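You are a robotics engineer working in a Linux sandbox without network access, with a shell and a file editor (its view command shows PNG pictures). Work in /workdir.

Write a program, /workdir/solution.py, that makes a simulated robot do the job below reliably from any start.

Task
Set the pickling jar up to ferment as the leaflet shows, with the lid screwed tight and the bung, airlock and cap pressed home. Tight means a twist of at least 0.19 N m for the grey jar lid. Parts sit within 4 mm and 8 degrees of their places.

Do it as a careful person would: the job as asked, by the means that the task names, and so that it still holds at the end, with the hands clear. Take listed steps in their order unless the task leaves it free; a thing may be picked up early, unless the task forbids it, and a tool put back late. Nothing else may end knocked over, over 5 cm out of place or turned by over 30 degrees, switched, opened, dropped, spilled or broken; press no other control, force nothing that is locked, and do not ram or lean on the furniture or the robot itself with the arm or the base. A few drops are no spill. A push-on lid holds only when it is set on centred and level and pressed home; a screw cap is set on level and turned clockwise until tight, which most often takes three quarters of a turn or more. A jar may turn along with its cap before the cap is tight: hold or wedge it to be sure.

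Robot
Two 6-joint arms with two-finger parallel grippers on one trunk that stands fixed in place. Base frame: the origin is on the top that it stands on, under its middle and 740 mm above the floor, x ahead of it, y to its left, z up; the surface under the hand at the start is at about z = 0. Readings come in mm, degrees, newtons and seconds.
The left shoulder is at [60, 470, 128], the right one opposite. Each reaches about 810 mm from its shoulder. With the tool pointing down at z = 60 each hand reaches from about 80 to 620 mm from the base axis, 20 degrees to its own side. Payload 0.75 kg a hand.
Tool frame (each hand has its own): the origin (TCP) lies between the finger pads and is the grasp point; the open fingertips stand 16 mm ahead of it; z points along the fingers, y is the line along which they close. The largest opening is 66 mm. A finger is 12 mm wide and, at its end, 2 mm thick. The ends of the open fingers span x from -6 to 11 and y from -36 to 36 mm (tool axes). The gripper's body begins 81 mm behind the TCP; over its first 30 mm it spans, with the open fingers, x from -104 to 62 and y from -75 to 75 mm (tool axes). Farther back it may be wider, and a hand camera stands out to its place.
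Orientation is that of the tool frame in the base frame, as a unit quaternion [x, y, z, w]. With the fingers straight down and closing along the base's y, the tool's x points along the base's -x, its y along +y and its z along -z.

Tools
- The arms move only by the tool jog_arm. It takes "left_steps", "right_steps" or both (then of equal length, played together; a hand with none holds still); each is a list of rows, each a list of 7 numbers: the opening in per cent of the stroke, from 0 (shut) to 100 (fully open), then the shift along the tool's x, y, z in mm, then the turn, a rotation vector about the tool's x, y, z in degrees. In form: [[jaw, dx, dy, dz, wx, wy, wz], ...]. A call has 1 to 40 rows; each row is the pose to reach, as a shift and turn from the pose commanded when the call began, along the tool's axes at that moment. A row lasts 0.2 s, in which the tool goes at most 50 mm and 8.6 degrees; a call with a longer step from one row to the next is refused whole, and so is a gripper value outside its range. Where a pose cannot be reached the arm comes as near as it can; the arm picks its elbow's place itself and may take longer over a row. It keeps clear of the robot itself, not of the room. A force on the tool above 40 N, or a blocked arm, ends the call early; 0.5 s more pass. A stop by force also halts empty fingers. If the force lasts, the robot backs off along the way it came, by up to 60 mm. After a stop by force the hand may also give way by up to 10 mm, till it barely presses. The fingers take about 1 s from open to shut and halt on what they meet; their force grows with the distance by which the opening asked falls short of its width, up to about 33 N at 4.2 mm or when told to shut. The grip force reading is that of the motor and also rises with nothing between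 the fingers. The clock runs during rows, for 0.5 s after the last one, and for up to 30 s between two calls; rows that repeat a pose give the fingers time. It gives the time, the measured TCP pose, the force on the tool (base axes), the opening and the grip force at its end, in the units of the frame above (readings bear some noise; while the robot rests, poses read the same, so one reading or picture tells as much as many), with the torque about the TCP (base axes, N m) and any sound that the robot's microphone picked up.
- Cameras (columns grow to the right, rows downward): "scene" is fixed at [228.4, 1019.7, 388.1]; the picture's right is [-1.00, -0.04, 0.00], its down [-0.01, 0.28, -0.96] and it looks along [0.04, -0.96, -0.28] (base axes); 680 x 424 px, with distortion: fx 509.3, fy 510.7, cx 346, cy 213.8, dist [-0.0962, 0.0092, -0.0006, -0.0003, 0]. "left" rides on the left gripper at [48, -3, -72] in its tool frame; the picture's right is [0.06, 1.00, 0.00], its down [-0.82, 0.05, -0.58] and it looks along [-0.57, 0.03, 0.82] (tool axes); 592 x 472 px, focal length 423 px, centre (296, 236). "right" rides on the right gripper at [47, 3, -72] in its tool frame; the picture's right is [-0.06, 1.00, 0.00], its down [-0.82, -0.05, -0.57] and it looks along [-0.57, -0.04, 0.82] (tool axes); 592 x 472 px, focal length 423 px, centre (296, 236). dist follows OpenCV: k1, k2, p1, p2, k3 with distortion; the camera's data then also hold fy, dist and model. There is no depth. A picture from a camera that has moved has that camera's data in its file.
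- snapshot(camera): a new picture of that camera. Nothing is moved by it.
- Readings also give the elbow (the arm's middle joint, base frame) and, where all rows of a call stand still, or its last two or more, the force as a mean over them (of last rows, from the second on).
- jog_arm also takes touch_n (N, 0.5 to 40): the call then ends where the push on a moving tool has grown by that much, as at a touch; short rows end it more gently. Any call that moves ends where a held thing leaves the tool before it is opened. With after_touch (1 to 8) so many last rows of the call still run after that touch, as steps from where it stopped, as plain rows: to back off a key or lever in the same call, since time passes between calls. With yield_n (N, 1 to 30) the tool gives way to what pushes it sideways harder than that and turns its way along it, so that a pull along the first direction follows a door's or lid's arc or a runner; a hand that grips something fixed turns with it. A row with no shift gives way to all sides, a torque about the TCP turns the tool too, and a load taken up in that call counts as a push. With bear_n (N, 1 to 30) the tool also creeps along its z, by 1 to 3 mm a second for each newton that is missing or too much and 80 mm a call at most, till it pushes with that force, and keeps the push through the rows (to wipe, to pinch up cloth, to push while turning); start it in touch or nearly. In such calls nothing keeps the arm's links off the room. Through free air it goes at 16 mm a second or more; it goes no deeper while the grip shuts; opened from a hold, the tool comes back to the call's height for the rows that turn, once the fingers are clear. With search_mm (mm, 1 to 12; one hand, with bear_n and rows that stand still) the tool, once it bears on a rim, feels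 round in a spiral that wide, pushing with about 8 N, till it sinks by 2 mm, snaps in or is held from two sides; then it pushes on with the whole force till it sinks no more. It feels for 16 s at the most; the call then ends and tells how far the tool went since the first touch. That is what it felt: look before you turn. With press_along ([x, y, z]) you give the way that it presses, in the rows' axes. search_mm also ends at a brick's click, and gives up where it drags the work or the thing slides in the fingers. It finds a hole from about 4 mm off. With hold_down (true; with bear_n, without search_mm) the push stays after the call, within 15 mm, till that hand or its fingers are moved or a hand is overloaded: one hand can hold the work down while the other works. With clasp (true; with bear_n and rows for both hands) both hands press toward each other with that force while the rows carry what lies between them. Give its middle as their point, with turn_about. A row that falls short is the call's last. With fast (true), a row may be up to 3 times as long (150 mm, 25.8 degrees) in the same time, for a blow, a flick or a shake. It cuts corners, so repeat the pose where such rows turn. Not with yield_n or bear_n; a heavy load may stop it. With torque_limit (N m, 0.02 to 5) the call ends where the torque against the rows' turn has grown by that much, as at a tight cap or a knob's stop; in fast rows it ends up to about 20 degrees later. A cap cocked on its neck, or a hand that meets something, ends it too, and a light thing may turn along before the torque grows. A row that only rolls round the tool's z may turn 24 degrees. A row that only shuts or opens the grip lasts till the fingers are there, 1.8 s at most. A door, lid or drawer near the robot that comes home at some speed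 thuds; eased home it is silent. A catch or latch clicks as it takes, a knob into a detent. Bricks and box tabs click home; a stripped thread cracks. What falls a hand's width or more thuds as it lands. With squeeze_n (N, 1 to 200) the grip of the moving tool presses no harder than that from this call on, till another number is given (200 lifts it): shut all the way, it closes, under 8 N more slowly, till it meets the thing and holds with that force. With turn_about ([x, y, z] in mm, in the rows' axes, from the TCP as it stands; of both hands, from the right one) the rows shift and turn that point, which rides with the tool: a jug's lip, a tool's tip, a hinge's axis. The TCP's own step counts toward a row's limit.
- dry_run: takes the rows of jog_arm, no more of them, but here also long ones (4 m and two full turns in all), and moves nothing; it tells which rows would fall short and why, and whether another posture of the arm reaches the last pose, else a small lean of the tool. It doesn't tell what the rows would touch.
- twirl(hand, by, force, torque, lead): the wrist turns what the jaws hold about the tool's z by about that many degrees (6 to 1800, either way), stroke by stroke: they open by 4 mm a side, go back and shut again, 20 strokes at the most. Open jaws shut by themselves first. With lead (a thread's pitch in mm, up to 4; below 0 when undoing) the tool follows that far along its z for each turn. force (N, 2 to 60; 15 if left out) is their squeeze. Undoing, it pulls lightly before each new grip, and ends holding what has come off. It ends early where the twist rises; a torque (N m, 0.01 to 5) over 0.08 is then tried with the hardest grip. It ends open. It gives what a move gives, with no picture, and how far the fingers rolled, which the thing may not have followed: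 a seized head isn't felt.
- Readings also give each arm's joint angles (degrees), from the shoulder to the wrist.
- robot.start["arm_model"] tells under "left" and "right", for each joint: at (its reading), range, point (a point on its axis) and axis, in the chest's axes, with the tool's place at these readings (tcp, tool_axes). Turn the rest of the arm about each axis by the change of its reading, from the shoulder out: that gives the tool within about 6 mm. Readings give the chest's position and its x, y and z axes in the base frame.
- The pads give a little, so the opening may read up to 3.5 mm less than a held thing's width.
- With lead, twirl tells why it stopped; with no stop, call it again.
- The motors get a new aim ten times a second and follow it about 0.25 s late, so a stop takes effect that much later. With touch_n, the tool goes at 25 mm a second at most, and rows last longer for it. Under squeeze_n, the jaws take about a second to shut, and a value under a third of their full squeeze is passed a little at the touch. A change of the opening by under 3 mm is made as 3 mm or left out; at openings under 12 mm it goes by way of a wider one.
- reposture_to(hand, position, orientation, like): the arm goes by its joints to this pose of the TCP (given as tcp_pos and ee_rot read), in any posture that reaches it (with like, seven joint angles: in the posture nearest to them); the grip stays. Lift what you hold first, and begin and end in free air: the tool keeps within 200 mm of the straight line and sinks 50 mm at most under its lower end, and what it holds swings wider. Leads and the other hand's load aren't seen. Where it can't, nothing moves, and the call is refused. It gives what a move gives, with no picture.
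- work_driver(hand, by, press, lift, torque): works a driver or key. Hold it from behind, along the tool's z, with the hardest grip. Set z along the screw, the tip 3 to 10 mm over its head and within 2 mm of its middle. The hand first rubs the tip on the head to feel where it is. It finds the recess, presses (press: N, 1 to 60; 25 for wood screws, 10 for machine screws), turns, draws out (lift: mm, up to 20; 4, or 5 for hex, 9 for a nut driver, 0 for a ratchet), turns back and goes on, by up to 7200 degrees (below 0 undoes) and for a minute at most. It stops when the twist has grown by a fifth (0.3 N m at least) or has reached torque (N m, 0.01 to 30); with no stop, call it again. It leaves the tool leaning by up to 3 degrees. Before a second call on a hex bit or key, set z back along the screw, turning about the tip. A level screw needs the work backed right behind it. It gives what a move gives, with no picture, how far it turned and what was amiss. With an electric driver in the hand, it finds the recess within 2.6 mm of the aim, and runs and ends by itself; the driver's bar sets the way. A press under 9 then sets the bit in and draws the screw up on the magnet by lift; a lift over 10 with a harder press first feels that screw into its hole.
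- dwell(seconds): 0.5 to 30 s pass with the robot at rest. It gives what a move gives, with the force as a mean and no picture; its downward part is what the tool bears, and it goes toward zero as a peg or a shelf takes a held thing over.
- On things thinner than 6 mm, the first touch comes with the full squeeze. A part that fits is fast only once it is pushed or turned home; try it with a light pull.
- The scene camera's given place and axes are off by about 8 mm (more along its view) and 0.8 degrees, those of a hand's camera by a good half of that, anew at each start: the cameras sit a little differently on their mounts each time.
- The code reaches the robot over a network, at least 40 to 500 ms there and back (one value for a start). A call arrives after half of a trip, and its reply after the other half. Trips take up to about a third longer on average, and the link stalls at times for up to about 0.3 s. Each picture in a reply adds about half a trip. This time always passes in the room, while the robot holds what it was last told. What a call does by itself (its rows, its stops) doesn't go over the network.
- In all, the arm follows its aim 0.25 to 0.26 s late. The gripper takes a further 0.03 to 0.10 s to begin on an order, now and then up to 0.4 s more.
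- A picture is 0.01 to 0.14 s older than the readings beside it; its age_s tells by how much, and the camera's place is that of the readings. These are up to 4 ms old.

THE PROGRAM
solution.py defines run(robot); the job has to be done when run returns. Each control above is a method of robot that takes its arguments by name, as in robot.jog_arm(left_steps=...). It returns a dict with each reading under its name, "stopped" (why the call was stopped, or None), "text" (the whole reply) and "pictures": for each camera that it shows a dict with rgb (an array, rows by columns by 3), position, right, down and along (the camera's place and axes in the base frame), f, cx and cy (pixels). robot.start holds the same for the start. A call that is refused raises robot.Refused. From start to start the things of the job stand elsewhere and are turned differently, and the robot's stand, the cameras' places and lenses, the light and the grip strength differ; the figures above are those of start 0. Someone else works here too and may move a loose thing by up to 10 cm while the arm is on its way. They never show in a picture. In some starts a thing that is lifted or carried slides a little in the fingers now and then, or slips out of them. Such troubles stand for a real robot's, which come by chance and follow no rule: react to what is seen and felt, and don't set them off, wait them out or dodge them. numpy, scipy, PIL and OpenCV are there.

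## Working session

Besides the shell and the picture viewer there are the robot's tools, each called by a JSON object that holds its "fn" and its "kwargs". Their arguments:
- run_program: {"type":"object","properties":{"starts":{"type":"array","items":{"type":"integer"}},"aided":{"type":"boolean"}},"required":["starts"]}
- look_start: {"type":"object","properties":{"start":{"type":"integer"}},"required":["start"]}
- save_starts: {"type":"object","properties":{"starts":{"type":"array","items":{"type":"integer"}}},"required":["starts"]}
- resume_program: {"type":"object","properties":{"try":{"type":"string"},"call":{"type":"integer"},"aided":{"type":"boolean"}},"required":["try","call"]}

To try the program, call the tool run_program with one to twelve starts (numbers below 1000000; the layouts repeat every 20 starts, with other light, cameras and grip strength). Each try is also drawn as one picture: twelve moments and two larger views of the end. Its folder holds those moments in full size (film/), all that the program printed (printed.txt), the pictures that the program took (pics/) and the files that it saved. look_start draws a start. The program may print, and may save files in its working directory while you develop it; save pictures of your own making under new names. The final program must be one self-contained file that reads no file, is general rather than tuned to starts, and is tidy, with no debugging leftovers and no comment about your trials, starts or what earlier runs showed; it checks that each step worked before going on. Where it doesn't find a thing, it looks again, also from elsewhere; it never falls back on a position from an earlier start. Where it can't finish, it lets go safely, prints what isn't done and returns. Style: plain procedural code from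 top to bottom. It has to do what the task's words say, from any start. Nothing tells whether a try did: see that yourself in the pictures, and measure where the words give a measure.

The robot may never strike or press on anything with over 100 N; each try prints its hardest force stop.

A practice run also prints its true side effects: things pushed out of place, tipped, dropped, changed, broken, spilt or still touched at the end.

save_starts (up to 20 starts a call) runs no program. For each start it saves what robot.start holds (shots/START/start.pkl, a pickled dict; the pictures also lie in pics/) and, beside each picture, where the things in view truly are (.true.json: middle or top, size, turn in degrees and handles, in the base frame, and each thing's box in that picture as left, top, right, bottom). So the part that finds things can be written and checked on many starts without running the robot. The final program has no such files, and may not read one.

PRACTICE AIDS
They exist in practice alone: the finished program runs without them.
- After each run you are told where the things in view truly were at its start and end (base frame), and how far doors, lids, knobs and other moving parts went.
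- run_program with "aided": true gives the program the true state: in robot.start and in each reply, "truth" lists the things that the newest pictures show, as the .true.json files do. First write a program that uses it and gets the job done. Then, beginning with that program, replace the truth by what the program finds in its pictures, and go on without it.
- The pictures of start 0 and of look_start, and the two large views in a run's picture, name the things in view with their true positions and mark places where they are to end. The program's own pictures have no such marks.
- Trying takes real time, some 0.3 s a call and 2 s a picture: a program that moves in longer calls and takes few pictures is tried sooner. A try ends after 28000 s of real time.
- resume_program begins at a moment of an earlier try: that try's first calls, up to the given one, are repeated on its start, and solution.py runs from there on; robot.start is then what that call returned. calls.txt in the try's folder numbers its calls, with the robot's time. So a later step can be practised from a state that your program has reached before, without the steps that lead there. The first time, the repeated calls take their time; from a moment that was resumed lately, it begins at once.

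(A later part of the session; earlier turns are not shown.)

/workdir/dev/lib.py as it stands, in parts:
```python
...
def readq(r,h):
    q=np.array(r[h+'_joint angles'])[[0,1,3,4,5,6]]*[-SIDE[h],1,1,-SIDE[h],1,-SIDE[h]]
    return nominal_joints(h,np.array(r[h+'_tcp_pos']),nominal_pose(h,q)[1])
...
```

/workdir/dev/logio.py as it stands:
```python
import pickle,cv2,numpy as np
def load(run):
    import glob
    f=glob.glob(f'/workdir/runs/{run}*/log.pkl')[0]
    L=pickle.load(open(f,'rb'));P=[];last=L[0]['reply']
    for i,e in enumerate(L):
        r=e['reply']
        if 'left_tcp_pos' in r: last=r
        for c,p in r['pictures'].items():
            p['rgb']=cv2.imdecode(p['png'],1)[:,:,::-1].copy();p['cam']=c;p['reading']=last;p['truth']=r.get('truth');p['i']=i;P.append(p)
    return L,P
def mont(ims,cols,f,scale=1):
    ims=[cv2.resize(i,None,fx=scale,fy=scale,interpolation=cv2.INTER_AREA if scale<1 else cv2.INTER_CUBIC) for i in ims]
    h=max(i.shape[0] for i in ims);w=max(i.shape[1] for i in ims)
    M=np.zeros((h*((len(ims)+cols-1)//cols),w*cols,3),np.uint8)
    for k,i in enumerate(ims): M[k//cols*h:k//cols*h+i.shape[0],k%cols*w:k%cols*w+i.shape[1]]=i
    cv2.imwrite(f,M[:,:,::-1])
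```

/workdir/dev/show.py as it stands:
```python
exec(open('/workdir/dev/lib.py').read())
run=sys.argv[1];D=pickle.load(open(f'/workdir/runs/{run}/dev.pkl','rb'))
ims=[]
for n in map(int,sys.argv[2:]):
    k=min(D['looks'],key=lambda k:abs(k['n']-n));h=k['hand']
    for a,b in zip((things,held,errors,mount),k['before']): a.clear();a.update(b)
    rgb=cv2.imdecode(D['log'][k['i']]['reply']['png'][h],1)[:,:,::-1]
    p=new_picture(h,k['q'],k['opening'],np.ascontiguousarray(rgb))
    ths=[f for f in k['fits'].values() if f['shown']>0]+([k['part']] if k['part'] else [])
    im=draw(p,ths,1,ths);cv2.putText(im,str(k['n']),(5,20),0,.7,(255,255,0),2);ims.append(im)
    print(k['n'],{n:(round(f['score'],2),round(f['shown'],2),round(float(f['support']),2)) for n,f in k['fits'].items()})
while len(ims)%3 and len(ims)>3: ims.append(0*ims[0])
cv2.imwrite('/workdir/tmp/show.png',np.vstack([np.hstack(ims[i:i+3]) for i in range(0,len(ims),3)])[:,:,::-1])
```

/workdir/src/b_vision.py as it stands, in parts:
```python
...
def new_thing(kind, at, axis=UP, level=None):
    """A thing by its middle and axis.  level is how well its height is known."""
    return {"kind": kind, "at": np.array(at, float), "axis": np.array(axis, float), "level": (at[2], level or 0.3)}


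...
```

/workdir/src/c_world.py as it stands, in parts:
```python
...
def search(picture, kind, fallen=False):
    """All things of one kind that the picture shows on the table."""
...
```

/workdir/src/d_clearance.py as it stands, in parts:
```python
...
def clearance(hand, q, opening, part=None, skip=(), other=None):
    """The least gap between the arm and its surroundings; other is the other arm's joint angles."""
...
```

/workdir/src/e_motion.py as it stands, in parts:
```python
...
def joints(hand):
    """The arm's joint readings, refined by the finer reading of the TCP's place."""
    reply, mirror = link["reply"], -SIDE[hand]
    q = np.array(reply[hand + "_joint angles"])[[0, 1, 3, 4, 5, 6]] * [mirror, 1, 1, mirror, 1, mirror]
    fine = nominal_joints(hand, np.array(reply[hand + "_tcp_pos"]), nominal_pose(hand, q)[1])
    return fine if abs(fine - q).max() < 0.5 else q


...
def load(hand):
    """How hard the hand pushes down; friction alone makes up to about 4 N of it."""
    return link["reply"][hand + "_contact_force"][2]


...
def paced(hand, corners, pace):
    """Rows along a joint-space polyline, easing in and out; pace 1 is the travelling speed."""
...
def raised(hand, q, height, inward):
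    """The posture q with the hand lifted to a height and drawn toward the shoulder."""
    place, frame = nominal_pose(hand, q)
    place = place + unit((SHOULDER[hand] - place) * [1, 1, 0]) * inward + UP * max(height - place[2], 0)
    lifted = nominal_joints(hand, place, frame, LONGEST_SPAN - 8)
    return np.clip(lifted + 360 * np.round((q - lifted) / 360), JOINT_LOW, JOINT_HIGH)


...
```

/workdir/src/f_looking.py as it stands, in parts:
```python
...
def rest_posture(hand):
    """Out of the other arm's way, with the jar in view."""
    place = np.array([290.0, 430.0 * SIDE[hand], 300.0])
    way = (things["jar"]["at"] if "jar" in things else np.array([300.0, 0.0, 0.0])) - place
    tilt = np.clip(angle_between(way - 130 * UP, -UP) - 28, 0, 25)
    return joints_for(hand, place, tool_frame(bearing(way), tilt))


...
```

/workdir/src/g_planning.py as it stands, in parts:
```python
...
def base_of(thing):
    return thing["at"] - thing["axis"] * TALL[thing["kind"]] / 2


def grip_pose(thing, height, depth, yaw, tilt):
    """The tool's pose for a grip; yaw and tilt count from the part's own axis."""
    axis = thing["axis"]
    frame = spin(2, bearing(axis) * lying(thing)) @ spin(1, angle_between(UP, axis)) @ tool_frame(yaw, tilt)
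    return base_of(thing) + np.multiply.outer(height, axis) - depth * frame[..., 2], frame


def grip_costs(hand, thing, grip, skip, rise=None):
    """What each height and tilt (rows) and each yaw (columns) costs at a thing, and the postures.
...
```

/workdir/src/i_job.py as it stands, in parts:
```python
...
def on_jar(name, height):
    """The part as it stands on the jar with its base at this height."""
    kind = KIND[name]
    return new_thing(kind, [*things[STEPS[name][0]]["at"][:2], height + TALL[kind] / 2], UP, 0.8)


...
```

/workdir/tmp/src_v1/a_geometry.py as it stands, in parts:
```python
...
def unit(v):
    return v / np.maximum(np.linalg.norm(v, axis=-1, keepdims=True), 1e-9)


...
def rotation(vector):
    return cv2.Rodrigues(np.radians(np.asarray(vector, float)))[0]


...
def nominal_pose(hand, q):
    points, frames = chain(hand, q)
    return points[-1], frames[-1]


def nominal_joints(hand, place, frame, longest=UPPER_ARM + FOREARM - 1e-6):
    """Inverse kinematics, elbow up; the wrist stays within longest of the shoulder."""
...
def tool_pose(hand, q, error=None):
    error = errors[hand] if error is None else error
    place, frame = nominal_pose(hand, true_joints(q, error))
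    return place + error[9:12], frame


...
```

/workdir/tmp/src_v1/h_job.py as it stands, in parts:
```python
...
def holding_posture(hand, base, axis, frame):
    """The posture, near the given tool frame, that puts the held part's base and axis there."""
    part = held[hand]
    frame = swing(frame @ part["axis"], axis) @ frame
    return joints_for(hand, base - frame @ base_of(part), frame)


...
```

```bash
cd /workdir; cat > tmp/a.py <<'E'
exec(open('/workdir/dev/lib.py').read())
D=pickle.load(open(f'runs/{sys.argv[1]}/dev.pkl','rb'))
lo,hi=int(sys.argv[2]),int(sys.argv[3])
aimp={}
for i,e in enumerate(D['log']):
    r=e['reply']
    if e['call']=='reposture_to': aimp[e['args']['hand']]=(np.array(e['args']['position']),Rotation.from_quat(e['args']['orientation']).as_matrix())
    if e['call']=='jog_arm':
        for h in HANDS:
            if h+'_steps' in e['args']:
                rows=np.array(e['args'][h+'_steps']);p,F=aimp[h]
                P=p+rows[:,1:4]@F.T;R=F@rotation(rows[-1,4:]);aimp[h]=(P[-1],R)
                if lo<=i<=hi:
                    q=readq(r,h);qa=nominal_joints(h,P[-1],R)
                    print(i,round(r['clock'],1),h,'z0',round(p[2],1),'aims',P[-12:,2].round(1),'got',r[h+'_tcp_pos'][2],'q',q[:5].round(1),'lead',(qa-q).round(2),'F',r[h+'_contact_force'])
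print(D['lag'])
E
python3 tmp/a.py 013_start42 373 381;python3 tmp/a.py 013_start46 57 67; python3 tmp/a.py 013_start46 132 137; cp tmp/a.py dev/aims.py
```

```text
373 654.6 left z0 310.6 aims [295.  291.6 288.1 286.3] got 262.5 q [-63.6  23.3  53.3   1.1  82.8] lead [ 0.17 -2.47 -0.12 -0.26 -0.11  0.13] F [5.8, -11.7, 5.3]
375 656.3 left z0 286.3 aims [293.5] got 264.6 q [-63.5  23.2  53.1   0.8  83. ] lead [ 0.16 -2.34 -1.18 -0.23  0.24 -0.03] F [1.7, -2.2, -0.4]
376 657.3 left z0 293.5 aims [294.5] got 267.9 q [-63.5  23.2  52.6   0.8  83.2] lead [ 0.18 -2.3  -0.86 -0.23  0.18 -0.01] F [-1.3, 3.4, -5.3]
377 658.4 left z0 294.5 aims [294.8] got 268.6 q [-63.5  23.1  52.6   0.8  83.1] lead [ 0.15 -2.11 -1.13 -0.27  0.46 -0.08] F [-1.3, 2.7, -4.6]
378 659.4 left z0 294.8 aims [294.6] got 270.0 q [-63.4  23.2  52.1   0.6  83.7] lead [ 0.14 -2.2  -0.66 -0.19  0.06  0.01] F [-0.5, 0.7, -2.7]
379 661.5 left z0 294.6 aims [284.2 283.3 282.4 281.5 281. ] got 256.7 q [-63.4  22.7  55.5   0.6  80.8] lead [ 0.08 -2.71  0.23  0.17 -0.41  0.12] F [6.8, -11.9, 5.7]
380 663.8 left z0 281.0 aims [270.  268.5 267.1 265.6 264.1 263.4] got 244.4 q [-63.4  21.4  60.1   0.8  76.7] lead [-0.04 -2.24  0.33  0.1  -0.22 -0.11] F [6.4, -12.1, 6.0]
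381 665.0 left z0 263.4 aims [253.9 244.4] got 244.2 q [-63.4  21.3  60.3   0.8  76.5] lead [-0.02  0.08 -0.19 -0.03  0.21  0.08] F [-0.2, 0.7, 5.1]
{'left': array([[-0.2 , -1.32, -0.8 , -0.2 , -0.2 , -0.28],
       [ 0.21, -0.64,  0.11,  0.21,  0.18,  0.1 ]]), 'right': array([[-0.12, -1.02, -0.64, -0.29, -0.04, -0.21],
       [ 0.26,  0.08, -0.72,  0.12,  0.45,  0.34]])}
57 103.2 right z0 190.6 aims [187.2 180.4 173.6 166.9 163.5] got 157.8 q [34.3 41.7 43.6 -1.9 68.7] lead [-0.15 -0.32 -0.34  0.09  0.07  0.03] F [3.1, 2.3, 3.5]
60 104.5 right z0 163.5 aims [170.2] got 157.0 q [34.3 41.6 43.9 -2.2 68.5] lead [ 0.19 -1.05 -0.21 -0.18 -0.13 -0.07] F [0.7, 0.1, 0.4]
61 105.2 right z0 170.2 aims [170.8] got 156.8 q [34.4 41.6 44.  -2.3 68.4] lead [ 0.21 -1.17 -0.11 -0.19 -0.24 -0.11] F [0.7, -0.1, 1.0]
62 106.0 right z0 170.8 aims [171.8] got 156.5 q [34.5 41.6 43.9 -2.3 68.7] lead [ 0.09 -1.4   0.17  0.18 -0.66 -0.13] F [-7.0, -5.2, -3.3]
63 106.9 right z0 171.8 aims [173.] got 155.6 q [34.5 41.6 44.2 -2.5 68.2] lead [-0.19 -1.49 -0.1  -0.03 -0.26  0.11] F [-3.6, -1.8, -2.4]
64 108.5 right z0 173.0 aims [172.1 170.3 168.5 166.7 165.7] got 139.5 q [34.4 41.4 47.7 -2.3 64.9] lead [-0.1  -2.45  0.2  -0.21 -0.38  0.25] F [9.6, 6.9, 3.1]
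65 111.0 right z0 165.7 aims [154.7 151.4 148.1 144.8 141.5 138.1 134.8 133.2] got 115.0 q [34.5 41.1 52.9 -3.  59.3] lead [ 0.13 -2.    0.76  0.08 -0.81  0.08] F [8.2, 3.9, 2.5]
66 112.2 right z0 133.2 aims [127.9 127.3 127. ] got 111.9 q [34.4 40.9 54.  -2.9 58.3] lead [ 0.14 -1.7   0.6   0.25 -0.3  -0.3 ] F [1.9, 0.5, 2.9]
67 113.0 right z0 127.0 aims [125.8] got 111.9 q [34.4 40.9 53.9 -2.9 58.4] lead [ 0.13 -1.68  0.81  0.35 -0.6  -0.48] F [6.4, 3.4, 3.1]
{'left': array([[-0.16, -1.03, -0.84, -0.25, -0.04, -0.32],
       [ 0.26,  0.09, -0.08,  0.05,  0.44,  0.26]]), 'right': array([[-0.28, -1.04, -0.69, -0.19,  0.  , -0.38],
       [ 0.09, -0.88, -0.1 ,  0.18,  0.43, -0.03]])}
132 213.9 right z0 159.6 aims [168.5] got 142.0 q [ 36.9  42.2  45.8 -10.9  67.7] lead [-0.12 -2.3  -0.04 -0.19 -0.62  0.21] F [-7.0, -4.6, -3.9]
133 214.7 right z0 168.5 aims [163.6] got 142.9 q [ 37.   42.2  45.6 -11.   68.2] lead [ 0.16 -1.97  0.12 -0.21  0.12  0.03] F [5.5, 4.0, 1.0]
134 215.5 right z0 163.6 aims [162.7] got 142.5 q [ 37.   42.2  45.5 -11.1  68.7] lead [ 0.14 -1.95  0.22 -0.25 -0.18  0.06] F [2.9, 1.9, -0.2]
135 216.4 right z0 162.7 aims [165.9] got 142.9 q [ 37.   42.2  45.5 -11.1  68.5] lead [ 0.15 -1.85 -0.31 -0.34 -0.35  0.12] F [-0.6, -1.2, -0.6]
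136 218.2 right z0 165.9 aims [156.5 155.1 153.6 152.1 151.4] got 130.5 q [ 37.   41.9  48.4 -11.3  66.1] lead [-0.16 -2.32  0.91 -0.18 -1.06 -0.13] F [7.6, 6.6, 1.5]
137 220.0 right z0 151.4 aims [142.  139.6 137.3 134.9 133.7] got 124.4 q [ 36.9  41.2  51.2 -11.5  62.7] lead [-0.12 -1.44  1.11 -0.21 -0.64  0.39] F [8.3, 6.2, 8.7]
{'left': array([[-0.16, -1.03, -0.84, -0.25, -0.04, -0.32],
       [ 0.26,  0.09, -0.08,  0.05,  0.44,  0.26]]), 'right': array([[-0.28, -1.04, -0.69, -0.19,  0.  , -0.38],
       [ 0.09, -0.88, -0.1 ,  0.18,  0.43, -0.03]])}
```

```bash
cd /workdir; cat > tmp/a.py <<'E'
exec(open('/workdir/dev/lib.py').read())
def grav(q):
    u,f,t=np.sin(np.radians(q[...,1]+ELBOW_BEND)),np.sin(np.radians(q[...,1]+q[...,2])),np.sin(np.radians(q[...,1]+q[...,2]+q[...,4]))
    return u,f,t
allrows={}
for run in sys.argv[1:]:
  D=pickle.load(open(f'runs/{run}/dev.pkl','rb'))
  aimp={};lastq={};rows={h:[] for h in HANDS}
  for i,e in enumerate(D['log'][:420]):
    r=e['reply']
    if e['call']=='reposture_to': aimp[e['args']['hand']]=(np.array(e['args']['position']),Rotation.from_quat(e['args']['orientation']).as_matrix())
    if e['call']=='jog_arm':
        for h in HANDS:
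            if h+'_steps' in e['args']:
                R_=np.array(e['args'][h+'_steps']);p,F=aimp[h]
                P=p+R_[:,1:4]@F.T;Rs=np.array([F@rotation(w) for w in R_[:,4:]]);aimp[h]=(P[-1],Rs[-1])
                q=readq(r,h);qa=nominal_joints(h,P,Rs)
                if len(qa)>=4 and not r['stopped'] and 'touch_n' not in e['args'] and r[h+'_opening']>60 and abs(qa[-1]-q).max()<6:
                    rows[h].append(np.r_[q,qa[-1]-q,qa[-1]-qa[-4]])
  for h in HANDS:
    A=np.array(rows[h]);q,lead,mv=A[:,:6],A[:,6:12],A[:,12:]
    u,f,t=grav(q);out=[]
    for j,G in ((0,[]),(1,[u,f]),(2,[f]),(3,[]),(4,[t]),(5,[])):
        ok=abs(mv[:,j])>1.5;s=np.sign(mv[:,j])
        if ok.sum()<8: continue
        X=np.array([s]+G+([s*G[0]] if j==1 else [])+[1+0*s]*(j in (0,3,5,4))).T[ok];c=np.linalg.lstsq(X,lead[ok,j],rcond=None)[0]
        X0=np.array([s,1+0*s]).T[ok];c0=np.linalg.lstsq(X0,lead[ok,j],rcond=None)[0]
        out.append(f"j{j+1}{c} {np.std(lead[ok,j]-X@c):.2f}/{np.std(lead[ok,j]-X0@c0):.2f}")
    print(run[-2:],h[0],len(A),' '.join(out))
E
python3 tmp/a.py 013_start42 013_start46 013_start47 013_start54 013_start40
```

```text
42 l 57 j1[0.26 0.05] 0.14/0.14 j2[ 0.95 -1.15 -0.79  0.49] 0.23/0.43 j3[ 0.6  -0.42] 0.41/0.41 j4[ 0.29 -0.05] 0.14/0.14 j5[ 0.25  0.08 -0.08] 0.29/0.29 j6[0.35 0.04] 0.24/0.24
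42 r 25 j1[0.17 0.02] 0.16/0.16 j2[ 0.78 -1.35 -0.72  0.89] 0.24/0.33 j3[ 0.39 -0.44] 0.52/0.52 j4[ 0.42 -0.06] 0.18/0.18 j5[ 0.23 -0.69  0.04] 0.31/0.33 j6[0.32 0.02] 0.16/0.16
46 l 52 j1[0.28 0.01] 0.14/0.14 j2[ 0.98 -1.19 -0.72  0.29] 0.11/0.27 j3[ 0.57 -0.45] 0.18/0.18 j4[ 0.25 -0.08] 0.17/0.17 j5[ 0.22 -0.02 -0.  ] 0.20/0.20 j6[ 0.35 -0.  ] 0.19/0.19
46 r 84 j1[ 0.29 -0.11] 0.17/0.17 j2[ 0.65 -0.89 -0.98  0.9 ] 0.32/0.64 j3[ 0.69 -0.42] 0.80/0.80 j4[ 0.26 -0.03] 0.22/0.22 j5[ 0.39  0.22 -0.  ] 0.47/0.48 j6[ 0.35 -0.05] 0.26/0.26
47 l 67 j1[ 0.5  -0.73] 0.93/0.93 j2[ 0.89 -1.14 -1.21  0.95] 0.38/0.54 j3[ 0.37 -0.12] 0.31/0.30 j4[0.24 0.46] 0.55/0.55 j5[ 0.23 -0.24 -0.05] 0.21/0.22 j6[ 0.47 -0.34] 0.73/0.73
47 r 52 j1[ 0.24 -0.05] 0.14/0.14 j2[ 0.85 -1.24 -0.8   0.58] 0.14/0.38 j3[ 0.56 -0.32] 0.27/0.27 j4[0.2  0.04] 0.14/0.14 j5[ 0.37  0.11 -0.02] 0.24/0.24 j6[0.27 0.  ] 0.14/0.14
54 l 46 j1[ 0.31 -0.02] 0.10/0.10 j2[ 0.79 -0.94 -0.84  0.7 ] 0.20/0.26 j3[ 0.41 -0.31] 0.34/0.34 j4[ 0.3  -0.01] 0.10/0.10 j5[ 0.2   0.53 -0.08] 0.23/0.24 j6[ 0.37 -0.09] 0.20/0.20
54 r 17 j1[0.21 0.02] 0.17/0.17 j2[ 0.59 -0.78 -0.89  0.89] 0.10/0.21 j3[ 0.52 -0.39] 0.20/0.20 j4[ 0.4  -0.01] 0.24/0.24 j5[ 0.29 -0.27 -0.05] 0.20/0.21 j6[ 0.24 -0.01] 0.19/0.19
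40 l 23 j1[ 0.24 -0.  ] 0.30/0.30 j2[ 0.82 -1.5  -0.81  0.59] 0.17/0.38 j3[ 0.4  -0.13] 0.37/0.37 j4[ 0.23 -0.09] 0.15/0.15 j5[ 0.36  1.37 -0.09] 0.25/0.28 j6[0.36 0.02] 0.28/0.28
40 r 25 j1[ 0.24 -0.  ] 0.16/0.16 j2[ 0.77 -0.99 -0.73  0.38] 0.10/0.21 j3[ 0.47 -0.49] 0.17/0.18 j5[ 0.23 -0.96  0.15] 0.13/0.17 j6[ 0.28 -0.04] 0.20/0.20
```

```bash
cd /workdir; python3 dev/show.py 013_start42 222 228 230 248 270 272; cat > tmp/a.py <<'E'
exec(open('/workdir/dev/lib.py').read())
def note(*a): pass
def fake_reply(Q):
    r={}
    for h,q in Q.items():
        m=-SIDE[h];r[h+'_joint angles']=np.insert(q*[m,1,1,m,1,m],2,0);r[h+'_tcp_pos']=nominal_pose(h,q)[0];r[h+'_opening']=66
    return r
D=pickle.load(open('runs/013_start40/dev.pkl','rb'))
for a,b in zip((things,errors,mount,leaflet),(D['things'],D['errors'],D['mount'],D['leaflet'])): a.update(b)
things['bung']=new_thing('bung',[456.4,-259,14.85],unit(np.array([-.9,-.5,0])))
fitted[:]=['plate','first weight','second weight','lid','collar']
link['reply']=fake_reply({h:rest_posture(h) for h in HANDS})
for h in HANDS:
    c,q=grip_costs(h,things['bung'],GRIP['bung'],['bung']);print(h,[(TILTS[i],YAWS[j],c[i,j].round(1)) for i,j in zip(*np.where(np.isfinite(c)))][:40])
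    c,q=grip_costs(h,on_jar('bung',149),GRIP['bung'],['bung','collar'],36);print(h,[(TILTS[i],c[i].min().round(1)) for i in range(len(c)) if np.isfinite(c[i].min())])
print({n:t['at'] for n,t in things.items()})
E
python3 tmp/a.py
```

```text
222 {'bung': (0.76, np.float64(1.0), 1.0)}
228 {'airlock': (0.87, np.float64(1.0), 0.78), 'lid': (0.6, np.float64(0.39), 0.9), 'collar': (0.6, 0.0, 0.0)}
230 {'airlock': (0.38, np.float64(1.0), 0.44), 'lid': (0.6, np.float64(0.4), 0.87), 'collar': (0.6, np.float64(0.15), 0.6)}
248 {'airlock': (0.19, 0.0, 0.0), 'lid': (0.6, np.float64(0.39), 0.41), 'collar': (0.6, np.float64(0.15), 0.73)}
270 {'jar': (0.0, 0.0, 0.0), 'airlock': (0.97, np.float64(1.0), 0.89), 'cap': (0.37, np.float64(0.45), 0.78), 'plate': (0.6, 0.0, 0.0), 'first weight': (0.6, 0.0, 0.0), 'second weight': (0.6, 0.0, 0.0), 'lid': (0.6, np.float64(0.55), 0.88), 'collar': (0.6, np.float64(0.47), 0.62)}
272 {'jar': (0.01, 0.0, 0.0), 'airlock': (0.97, np.float64(1.0), 0.96), 'cap': (0.0, 0.0, 0.0), 'plate': (0.6, 0.0, 0.0), 'first weight': (0.6, 0.0, 0.0), 'second weight': (0.6, 0.0, 0.0), 'lid': (0.6, np.float64(0.37), 0.83), 'collar': (0.6, np.float64(0.55), 0.82)}
left []
left [(np.float64(-45.0), np.float64(1.3)), (np.float64(-40.0), np.float64(1.1)), (np.float64(-35.0), np.float64(0.9)), (np.float64(-30.0), np.float64(0.8)), (np.float64(-25.0), np.float64(0.7)), (np.float64(-20.0), np.float64(0.6)), (np.float64(-15.0), np.float64(0.7)), (np.float64(-10.0), np.float64(1.3)), (np.float64(10.0), np.float64(0.6)), (np.float64(15.0), np.float64(0.3)), (np.float64(20.0), np.float64(0.4)), (np.float64(25.0), np.float64(0.5)), (np.float64(30.0), np.float64(0.6)), (np.float64(35.0), np.float64(0.7)), (np.float64(40.0), np.float64(0.8)), (np.float64(45.0), np.float64(1.3))]
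right [(np.float64(-120.0), np.float64(-180.0), np.float64(0.9)), (np.float64(-120.0), np.float64(-165.0), np.float64(2.4)), (np.float64(-120.0), np.float64(165.0), np.float64(2.5)), (np.float64(-115.0), np.float64(-180.0), np.float64(0.1)), (np.float64(-115.0), np.float64(-165.0), np.float64(1.5)), (np.float64(-115.0), np.float64(165.0), np.float64(1.5)), (np.float64(-110.0), np.float64(-180.0), np.float64(0.0)), (np.float64(-110.0), np.float64(-165.0), np.float64(1.4)), (np.float64(-110.0), np.float64(165.0), np.float64(1.4)), (np.float64(-105.0), np.float64(-180.0), np.float64(0.0)), (np.float64(-105.0), np.float64(-165.0), np.float64(1.4)), (np.float64(-105.0), np.float64(165.0), np.float64(1.4)), (np.float64(-100.0), np.float64(-180.0), np.float64(0.0)), (np.float64(-100.0), np.float64(-165.0), np.float64(1.4)), (np.float64(-100.0), np.float64(165.0), np.float64(1.4)), (np.float64(-95.0), np.float64(-180.0), np.float64(0.0)), (np.float64(-95.0), np.float64(-165.0), np.float64(1.4)), (np.float64(-95.0), np.float64(165.0), np.float64(1.4)), (np.float64(-90.0), np.float64(-180.0), np.float64(0.0)), (np.float64(-90.0), np.float64(-165.0), np.float64(1.4)), (np.float64(-90.0), np.float64(165.0), np.float64(1.5)), (np.float64(-85.0), np.float64(-180.0), np.float64(0.0)), (np.float64(-85.0), np.float64(-165.0), np.float64(1.5)), (np.float64(-85.0), np.float64(165.0), np.float64(1.5)), (np.float64(-80.0), np.float64(-180.0), np.float64(0.0)), (np.float64(-80.0), np.float64(-165.0), np.float64(1.5)), (np.float64(-80.0), np.float64(165.0), np.float64(1.5)), (np.float64(-75.0), np.float64(-180.0), np.float64(0.2)), (np.float64(-75.0), np.float64(-165.0), np.float64(1.6)), (np.float64(-75.0), np.float64(165.0), np.float64(1.6)), (np.float64(-70.0), np.float64(-180.0), np.float64(0.8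)), (np.float64(-70.0), np.float64(-165.0), np.float64(2.1)), (np.float64(-70.0), np.float64(165.0), np.float64(2.1)), (np.float64(-65.0), np.float64(-180.0), np.float64(1.6)), (np.float64(-65.0), np.float64(-165.0), np.float64(2.9)), (np.float64(-65.0), np.float64(165.0), np.float64(2.8)), (np.float64(-60.0), np.float64(-180.0), np.float64(2.4)), (np.float64(-60.0), np.float64(-165.0), np.float64(3.9)), (np.float64(-60.0), np.float64(165.0), np.float64(3.9)), (np.float64(-55.0), np.float64(-165.0), np.float64(5.3))]
right [(np.float64(-45.0), np.float64(1.3)), (np.float64(-40.0), np.float64(1.2)), (np.float64(-35.0), np.float64(1.0)), (np.float64(-30.0), np.float64(0.8)), (np.float64(-25.0), np.float64(0.7)), (np.float64(-20.0), np.float64(0.5)), (np.float64(-15.0), np.float64(0.3)), (np.float64(-10.0), np.float64(0.2)), (np.float64(-5.0), np.float64(0.1)), (np.float64(0.0), np.float64(0.0)), (np.float64(5.0), np.float64(0.1)), (np.float64(10.0), np.float64(0.2)), (np.float64(15.0), np.float64(0.3)), (np.float64(20.0), np.float64(0.4)), (np.float64(25.0), np.float64(0.5)), (np.float64(30.0), np.float64(0.6)), (np.float64(35.0), np.float64(0.9)), (np.float64(40.0), np.float64(1.2)), (np.float64(45.0), np.float64(1.3))]
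{'jar': array([192.15, -59.25,  44.16]), 'airlock': array([306.47,  18.05,  17.7 ]), 'float': array([358.8 ,  79.46,  16.81]), 'cap': array([ 262.4 , -245.72,    8.07]), 'block': array([418.77, -87.16,  15.  ]), 'plate': array([191.74, -60.06, 105.53]), 'first weight': array([192.  , -59.53, 100.42]), 'second weight': array([190.94, -59.53, 114.45]), 'lid': array([192.63, -59.1 , 134.76]), 'collar': array([193.22, -59.2 , 138.23]), 'bung': array([ 456.4 , -259.  ,   14.85])}
```

View /workdir/tmp/show.png

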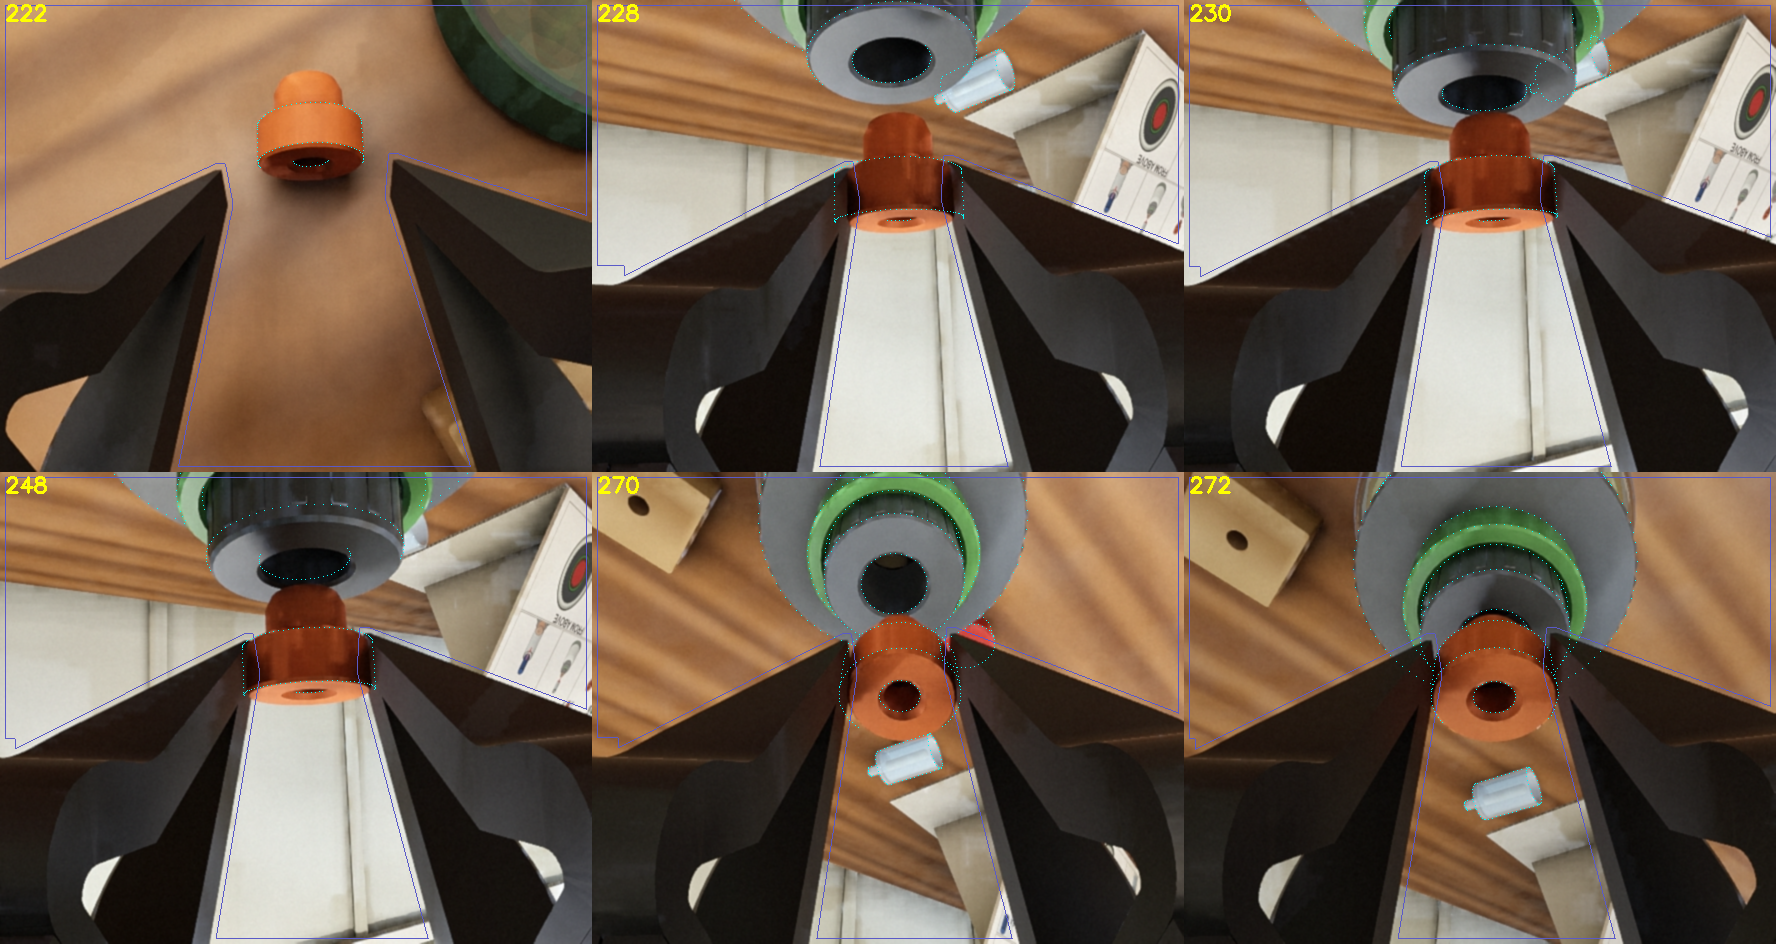

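```bash
cd /workdir; cat > tmp/a.py <<'E'
import pickle,re,sys
for s in (40,42,47,54,46):
    D=pickle.load(open(f'runs/013_start{s}/dev.pkl','rb'));L=open(f'runs/013_start{s}/notes.txt').read()
    h=re.search(r'screw (\w+)',L).group(1)
    rows=re.findall(r'\[(\d+) \d+\]\s+turn (\S+) twist (\S+)',L)
    print(s,re.search(r'screw .*',L).group(0),' '.join(f"{float(t):.0f}:{float(w)*100:.0f}/{D['log'][int(n)]['reply'][h+'_ft_torque'][2]*100:.0f}" for n,t,w in (rows[:6]+rows[-16:] if s!=46 else rows)))
print(D['log'][208]['reply'].keys())
E
python3 tmp/a.py; grep -A12 "plan float" runs/013_start54/notes.txt | cut -c1-200;  grep -A40 "plan cap" runs/013_start54/notes.txt | cut -c1-200
```

```text
40 screw right 0.0 240.0 -96.0 16:19/20 21:15/8 26:11/5 42:13/6 47:11/5 63:16/9 420:14/6 425:12/7 441:12/4 457:13/10 462:6/8 478:4/6 494:6/5 510:5/3 526:6/5 542:15/17 547:24/23 552:26/30 557:26/33 562:33/43 567:33/37 572:46/54
42 screw left 0.0 100.0 -236.0 16:10/6 32:13/5 48:11/5 64:15/7 69:8/5 85:11/7 405:8/4 421:8/8 437:15/6 442:9/10 458:11/9 474:8/6 490:11/10 506:9/10 522:16/18 527:25/26 532:25/36 537:30/35 542:33/39 547:31/45 552:36/43 557:63/87
47 screw right 0.0 232.0 -104.0 16:8/3 32:13/6 37:3/5 53:9/9 69:9/8 85:11/3 421:11/9 437:8/4 453:10/5 469:14/6 474:6/5 490:8/10 506:9/3 522:19/15 527:20/21 532:29/27 537:24/24 542:27/33 547:30/36 552:31/32 557:37/46 562:73/94
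54 screw left 0.0 112.0 -224.0 16:4/7 32:7/10 48:10/4 64:6/7 80:3/4 96:10/8 368:3/8 384:6/8 400:8/8 416:10/4 432:6/6 448:6/8 464:10/9 480:8/8 496:7/3 512:12/7 528:19/28 533:21/32 538:30/36 543:30/38 548:37/54 553:56/75
46 screw right 35.0 80.0 -8.0 16:-1/6 32:11/6 48:22/4 53:24/10 58:22/11 63:32/10 68:33/13 73:31/13 78:30/12 83:30/12 88:22/17 93:-9/13 109:1/17 125:10/13 141:20/10 146:23/13 151:21/14 156:20/13 161:29/17 166:19/13 171:17/17 176:19/17 181:-10/5 197:9/11 213:15/11 218:16/7 223:19/9 228:25/13 233:19/13 238:21/11 243:19/10 248:22/12 253:34/17 258:34/17 263:36/19 264:38/18
dict_keys(['stopped', 'clock', 'left_tcp_pos', 'left_ee_rot', 'left_contact_force', 'left_ft_torque', 'left_opening', 'left_gripper_force', 'left_joint angles', 'left_elbow', 'right_tcp_pos', 'right_ee_rot', 'right_contact_force', 'right_ft_torque', 'right_opening', 'right_gripper_force', 'right_joint angles', 'right_elbow', "right joints allow a turn about the tool's z of", 'chest position', 'chest axes', 'truth', 'png'])
[294 510] plan float right 30 0.0 150.0 165.0 3.59 (array([180.,   0.,  17.]), array([0., 0., 1.]))
[297 518]    look r float:1.00/1.0[ 0.4 -0.3  0.5]
[299 520]    look r float:0.98/1.0[-0.2 -0.2  0.6]
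[301 524] gripped float 20.8 [ 0.5  0.4 22.8] [-0.  0. -1.]
[304 529]    look r  part 1.00 [ 0.6  0.1 23.1] [0.2 0.6]
[305 533]     lower 3 miss [0.1 0.5 0.7] F 2.1 None
[306 534]     lower 0 miss [-0.   0.2 -0.3] F 10.9 None
[309 539] plan float left 30 5.0 -120.0 -105.0 0.13 None
[312 548]    look l float:0.97/1.0[ 0.2  0.2 -2.3]
[314 551]    look l cap:1.00/0.2[ 1.  -1.9 -2.8] float:0.98/1.0[-0.4 -0.4 -1.1]
[318 557] gripped float 20.8 [ 3.6 -2.1 23.9] [-0.1  0.  -1. ]
[321 562]    look l airloc:1.00/0.6[-0.6 -0.6 -1.7] part 0.99 [ 2.8  0.1 24.6] [-4.7  0. ] mine [  1.1  -2.  264. ] true [  3.  -3. 265.] tilt 1
[323 565]    look l airloc:0.99/0.7[ 0.1 -0.3 -1.4] part 0.96 [ 2.8  0.1 24.5] [-4.7 -0.1] mine [  0.2   0.8 244.9] true [  2.   0. 245.] tilt 2
[327 569]    after trim base [ 0.7 -0.1 25.5] tilt [ 0.1 -0.3] F [0.3, 1.3, -3.3] Mz 0.02 open 20.8
[328 571]     lower 225 miss [ 1.  -1.4 -6.1] F 4.4 None
[329 574]     lower 208 miss [-0.3 -1.2 -6.2] F 2.8 None
[329 574]    down base [-0.7 -0.8 -6.2] tilt [ 0.5 -0.6] F [4.5, -7.5, 2.8] Mz -0.04 open 20.8
[332 578]    look l airloc:0.98/0.7[ 0.3 -1.  -1.7] float:0.95/0.9[ 0.6 -2.4 -2.8]
[332 578] placed float mine [ -0.5  -0.5 208.3] true [([1.0, -2.0, 209.0], 0, -4.0)] jar [296.0, 102.0, 63.0] -160.0
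[332 578] plan cap left 10.5 10.0 -90.0 -75.0 0.29 None
[332 578] plan cap left 10.5 10.0 -90.0 -75.0 0.29 None
[334 582]    look l cap:0.99/1.0[0.5 0.1 1. ]
[336 584]    look l cap:0.99/1.0[-0.1  0.4  0.2]
[342 592] gripped cap 42.6 [ 0.5 -0.1 11.1] [-0.2  0.  -1. ]
[345 597]    look l airloc:0.97/0.5[-0.3 -0.1  0.1] float:0.94/0.4[-0.6  0.4  2. ] part 0.97 [ 0.8  0.1 10.8] [-9.7 -0.4] mine [  0.5   2.2 261.4] true [  3.   1. 261.] tilt 1
[347 600]    look l lid:0.87/0.2[-0.   0.5  0.2] collar:0.87/0.2[ 0.4 -0.1  1.2] airloc:1.00/0.3[ 0.3  0.1 -0.1] float:0.83/0.2[ 0.2  0.4 -0.4] part 0.97 [ 0.8  0.2 10.8] [-9.8 -0.4] mine [  0.    1.2
[351 604]    after trim base [ 0.3 -0.3 12.7] tilt [ 0.3 -0.4] F [2.1, -2.7, -0.7] Mz 0.01 open 42.6
[352 606]     lower 225 miss [ 0.6 -0.3 -2.2] F 2.9 None
[353 608]     lower 221 miss [ 0.2 -0.2 -2.6] F 4.4 None
[354 609]     lower 218.5 miss [ 0.1 -0.1 -0.3] F 6.1 None
[355 610]     lower 216.5 miss [ 0.1 -0.1  1.7] F 6.7 None
[355 610]    down base [ 0.1 -0.2 -0.8] tilt [-0.1  0.3] F [3.1, -5.4, 6.7] Mz 0.0 open 42.6
[358 614] press left -75.0 5.0
[360 616]    look l cap:0.97/0.9[ 0.   0.  -0.2]
[367 626]     lower 0 miss [-0.2 -1.2 -0.6] F 5.3 None
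[368 628]     lower -2 miss [-0.5 -0.9  1.4] F 7.5 None
[369 628]    >> jog_arm snap None
[369 629]     bear -0.62 [3.3, -8.5, 25.2] None snap
[373 635]    look l cap:0.96/0.9[ 0.  -0.6 -0.1]
[373 635] placed cap mine [ -1.2   0.5 225.8] true [([0.0, 0.0, 226.0], 0, 16.0)] jar [296.0, 102.0, 63.0] -160.0
```

```bash
cd /workdir; cat >> dev/lib.py <<'E'
def note(*a): pass
def fake_reply(Q):
    r={}
    for h,q in Q.items():
        m=-SIDE[h];r[h+'_joint angles']=np.insert(q*[m,1,1,m,1,m],2,0);r[h+'_tcp_pos']=nominal_pose(h,q)[0];r[h+'_opening']=66
    return r
def restore(run,n):
    D=pickle.load(open(f'/workdir/runs/{run}/dev.pkl','rb'))
    k=min(D['looks'],key=lambda k:abs(k['n']-n))
    for a,b in zip((things,held,errors,mount),k['before']): a.clear();a.update(b)
    fitted[:]=k['before'][4];leaflet.update(D['leaflet'])
    link['reply']=[e['reply'] for e in D['log'][:n+1] if 'clock' in e['reply']][-1]
    for h in HANDS: jaw[h]=66
    return D,k
E
cat > tmp/a.py <<'E'
exec(open('/workdir/dev/lib.py').read())
D,k=restore('013_start42',307)
link['reply']=D['log'][304]['reply'];jaw['left']=0
spot=new_thing('airlock',[260,320,18],np.array([0,-1.,0]))
frame=grip_pose(spot,0,0,-180,-95)[1]
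goal=holding_posture('left',base_of(spot)+35*UP,spot['axis'],frame)
q=joints('left');print(q,goal,tool_pose('left',q)[0],joints('right'))
for rise in (0,80,160,240):
    way=[raised('left',q,60+rise,0),raised('left',goal,60+rise,0),goal]
    path=paced('left',[q,*way],.5)
    print(rise,clearance('left',path,34,held['left'],other=joints('right')).round(0))
print({n:t['at'] for n,t in things.items()},leaflet)
E
python3 tmp/a.py
```

```text
[-38.78  42.33  60.9   12.8   84.26 -24.47] [ -37.33  -10.55  135.91   -4.17   48.69 -128.53] [481.89 195.46  51.62] [ -7.85 -23.96 102.11  20.51 103.63 -94.23]
0 [  5.   3.   0.  -2.  -4.  -6.  -3.   6.  11.   4.  -3. -10. -16. -23. -28. -19. -10.  -3.  -1.   4.  12.  20.  28.  36.  43.  51.  49.  48.  47.  45.  43.  41.  39.  37.  35.  34.]
80 [  5.   5.   6.   6.   6.   5.   3.   1.  10.  19.  25.  24.  19.  12.   5.  -2. -10.  -3.   6.  12.  17.  25.  32.  40.  48.  55.  63.  71.  79.  80.  80.  80.  81.  81.  81.  81.  81.  81.  81.
  80.  80.  81.  72.  57.  41.  34.]
160 [ 5.  5.  5.  5.  5.  4.  3.  2. 12. 22. 32. 30. 28. 31. 29. 25. 21. 18. 20. 24. 30. 37. 44. 52. 59. 66. 73. 76. 77. 78. 78. 79. 80. 80. 80. 81. 81. 81. 81. 81. 81. 81. 80. 80. 80. 80. 80. 80. 80.
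 81. 81. 81. 71. 56. 41. 34.]
240 [ 5.  4.  4.  3.  2.  1.  0.  7. 18. 28. 27. 29. 33. 31. 28. 29. 33. 38. 44. 50. 56. 62. 69. 70. 71. 72. 73. 74. 75. 76. 77. 77. 78. 79. 79. 80. 80. 80. 81. 81. 81. 81. 81. 81. 81. 81. 81. 80. 80.
 80. 80. 80. 80. 81. 81. 81. 81. 81. 81. 81. 81. 70. 55. 41. 34.]
{'jar': array([303.91,   4.42,  44.04]), 'float': array([189.01, -36.42,  16.47]), 'cap': array([362.69, 137.53,   8.11]), 'block': array([414.68, -87.63,  15.  ]), 'plate': array([304.43,   3.33, 105.29]), 'first weight': array([305.05,   5.69,  99.81]), 'second weight': array([303.84,   3.43, 114.13]), 'lid': array([303.21,   5.25, 135.05]), 'collar': array([303.45,   5.36, 138.13]), 'bung': array([302.9 ,   4.74, 160.2 ])} {'foot': array([429., 487.,   0.]), 'yaw': np.float64(-12.0)}
```

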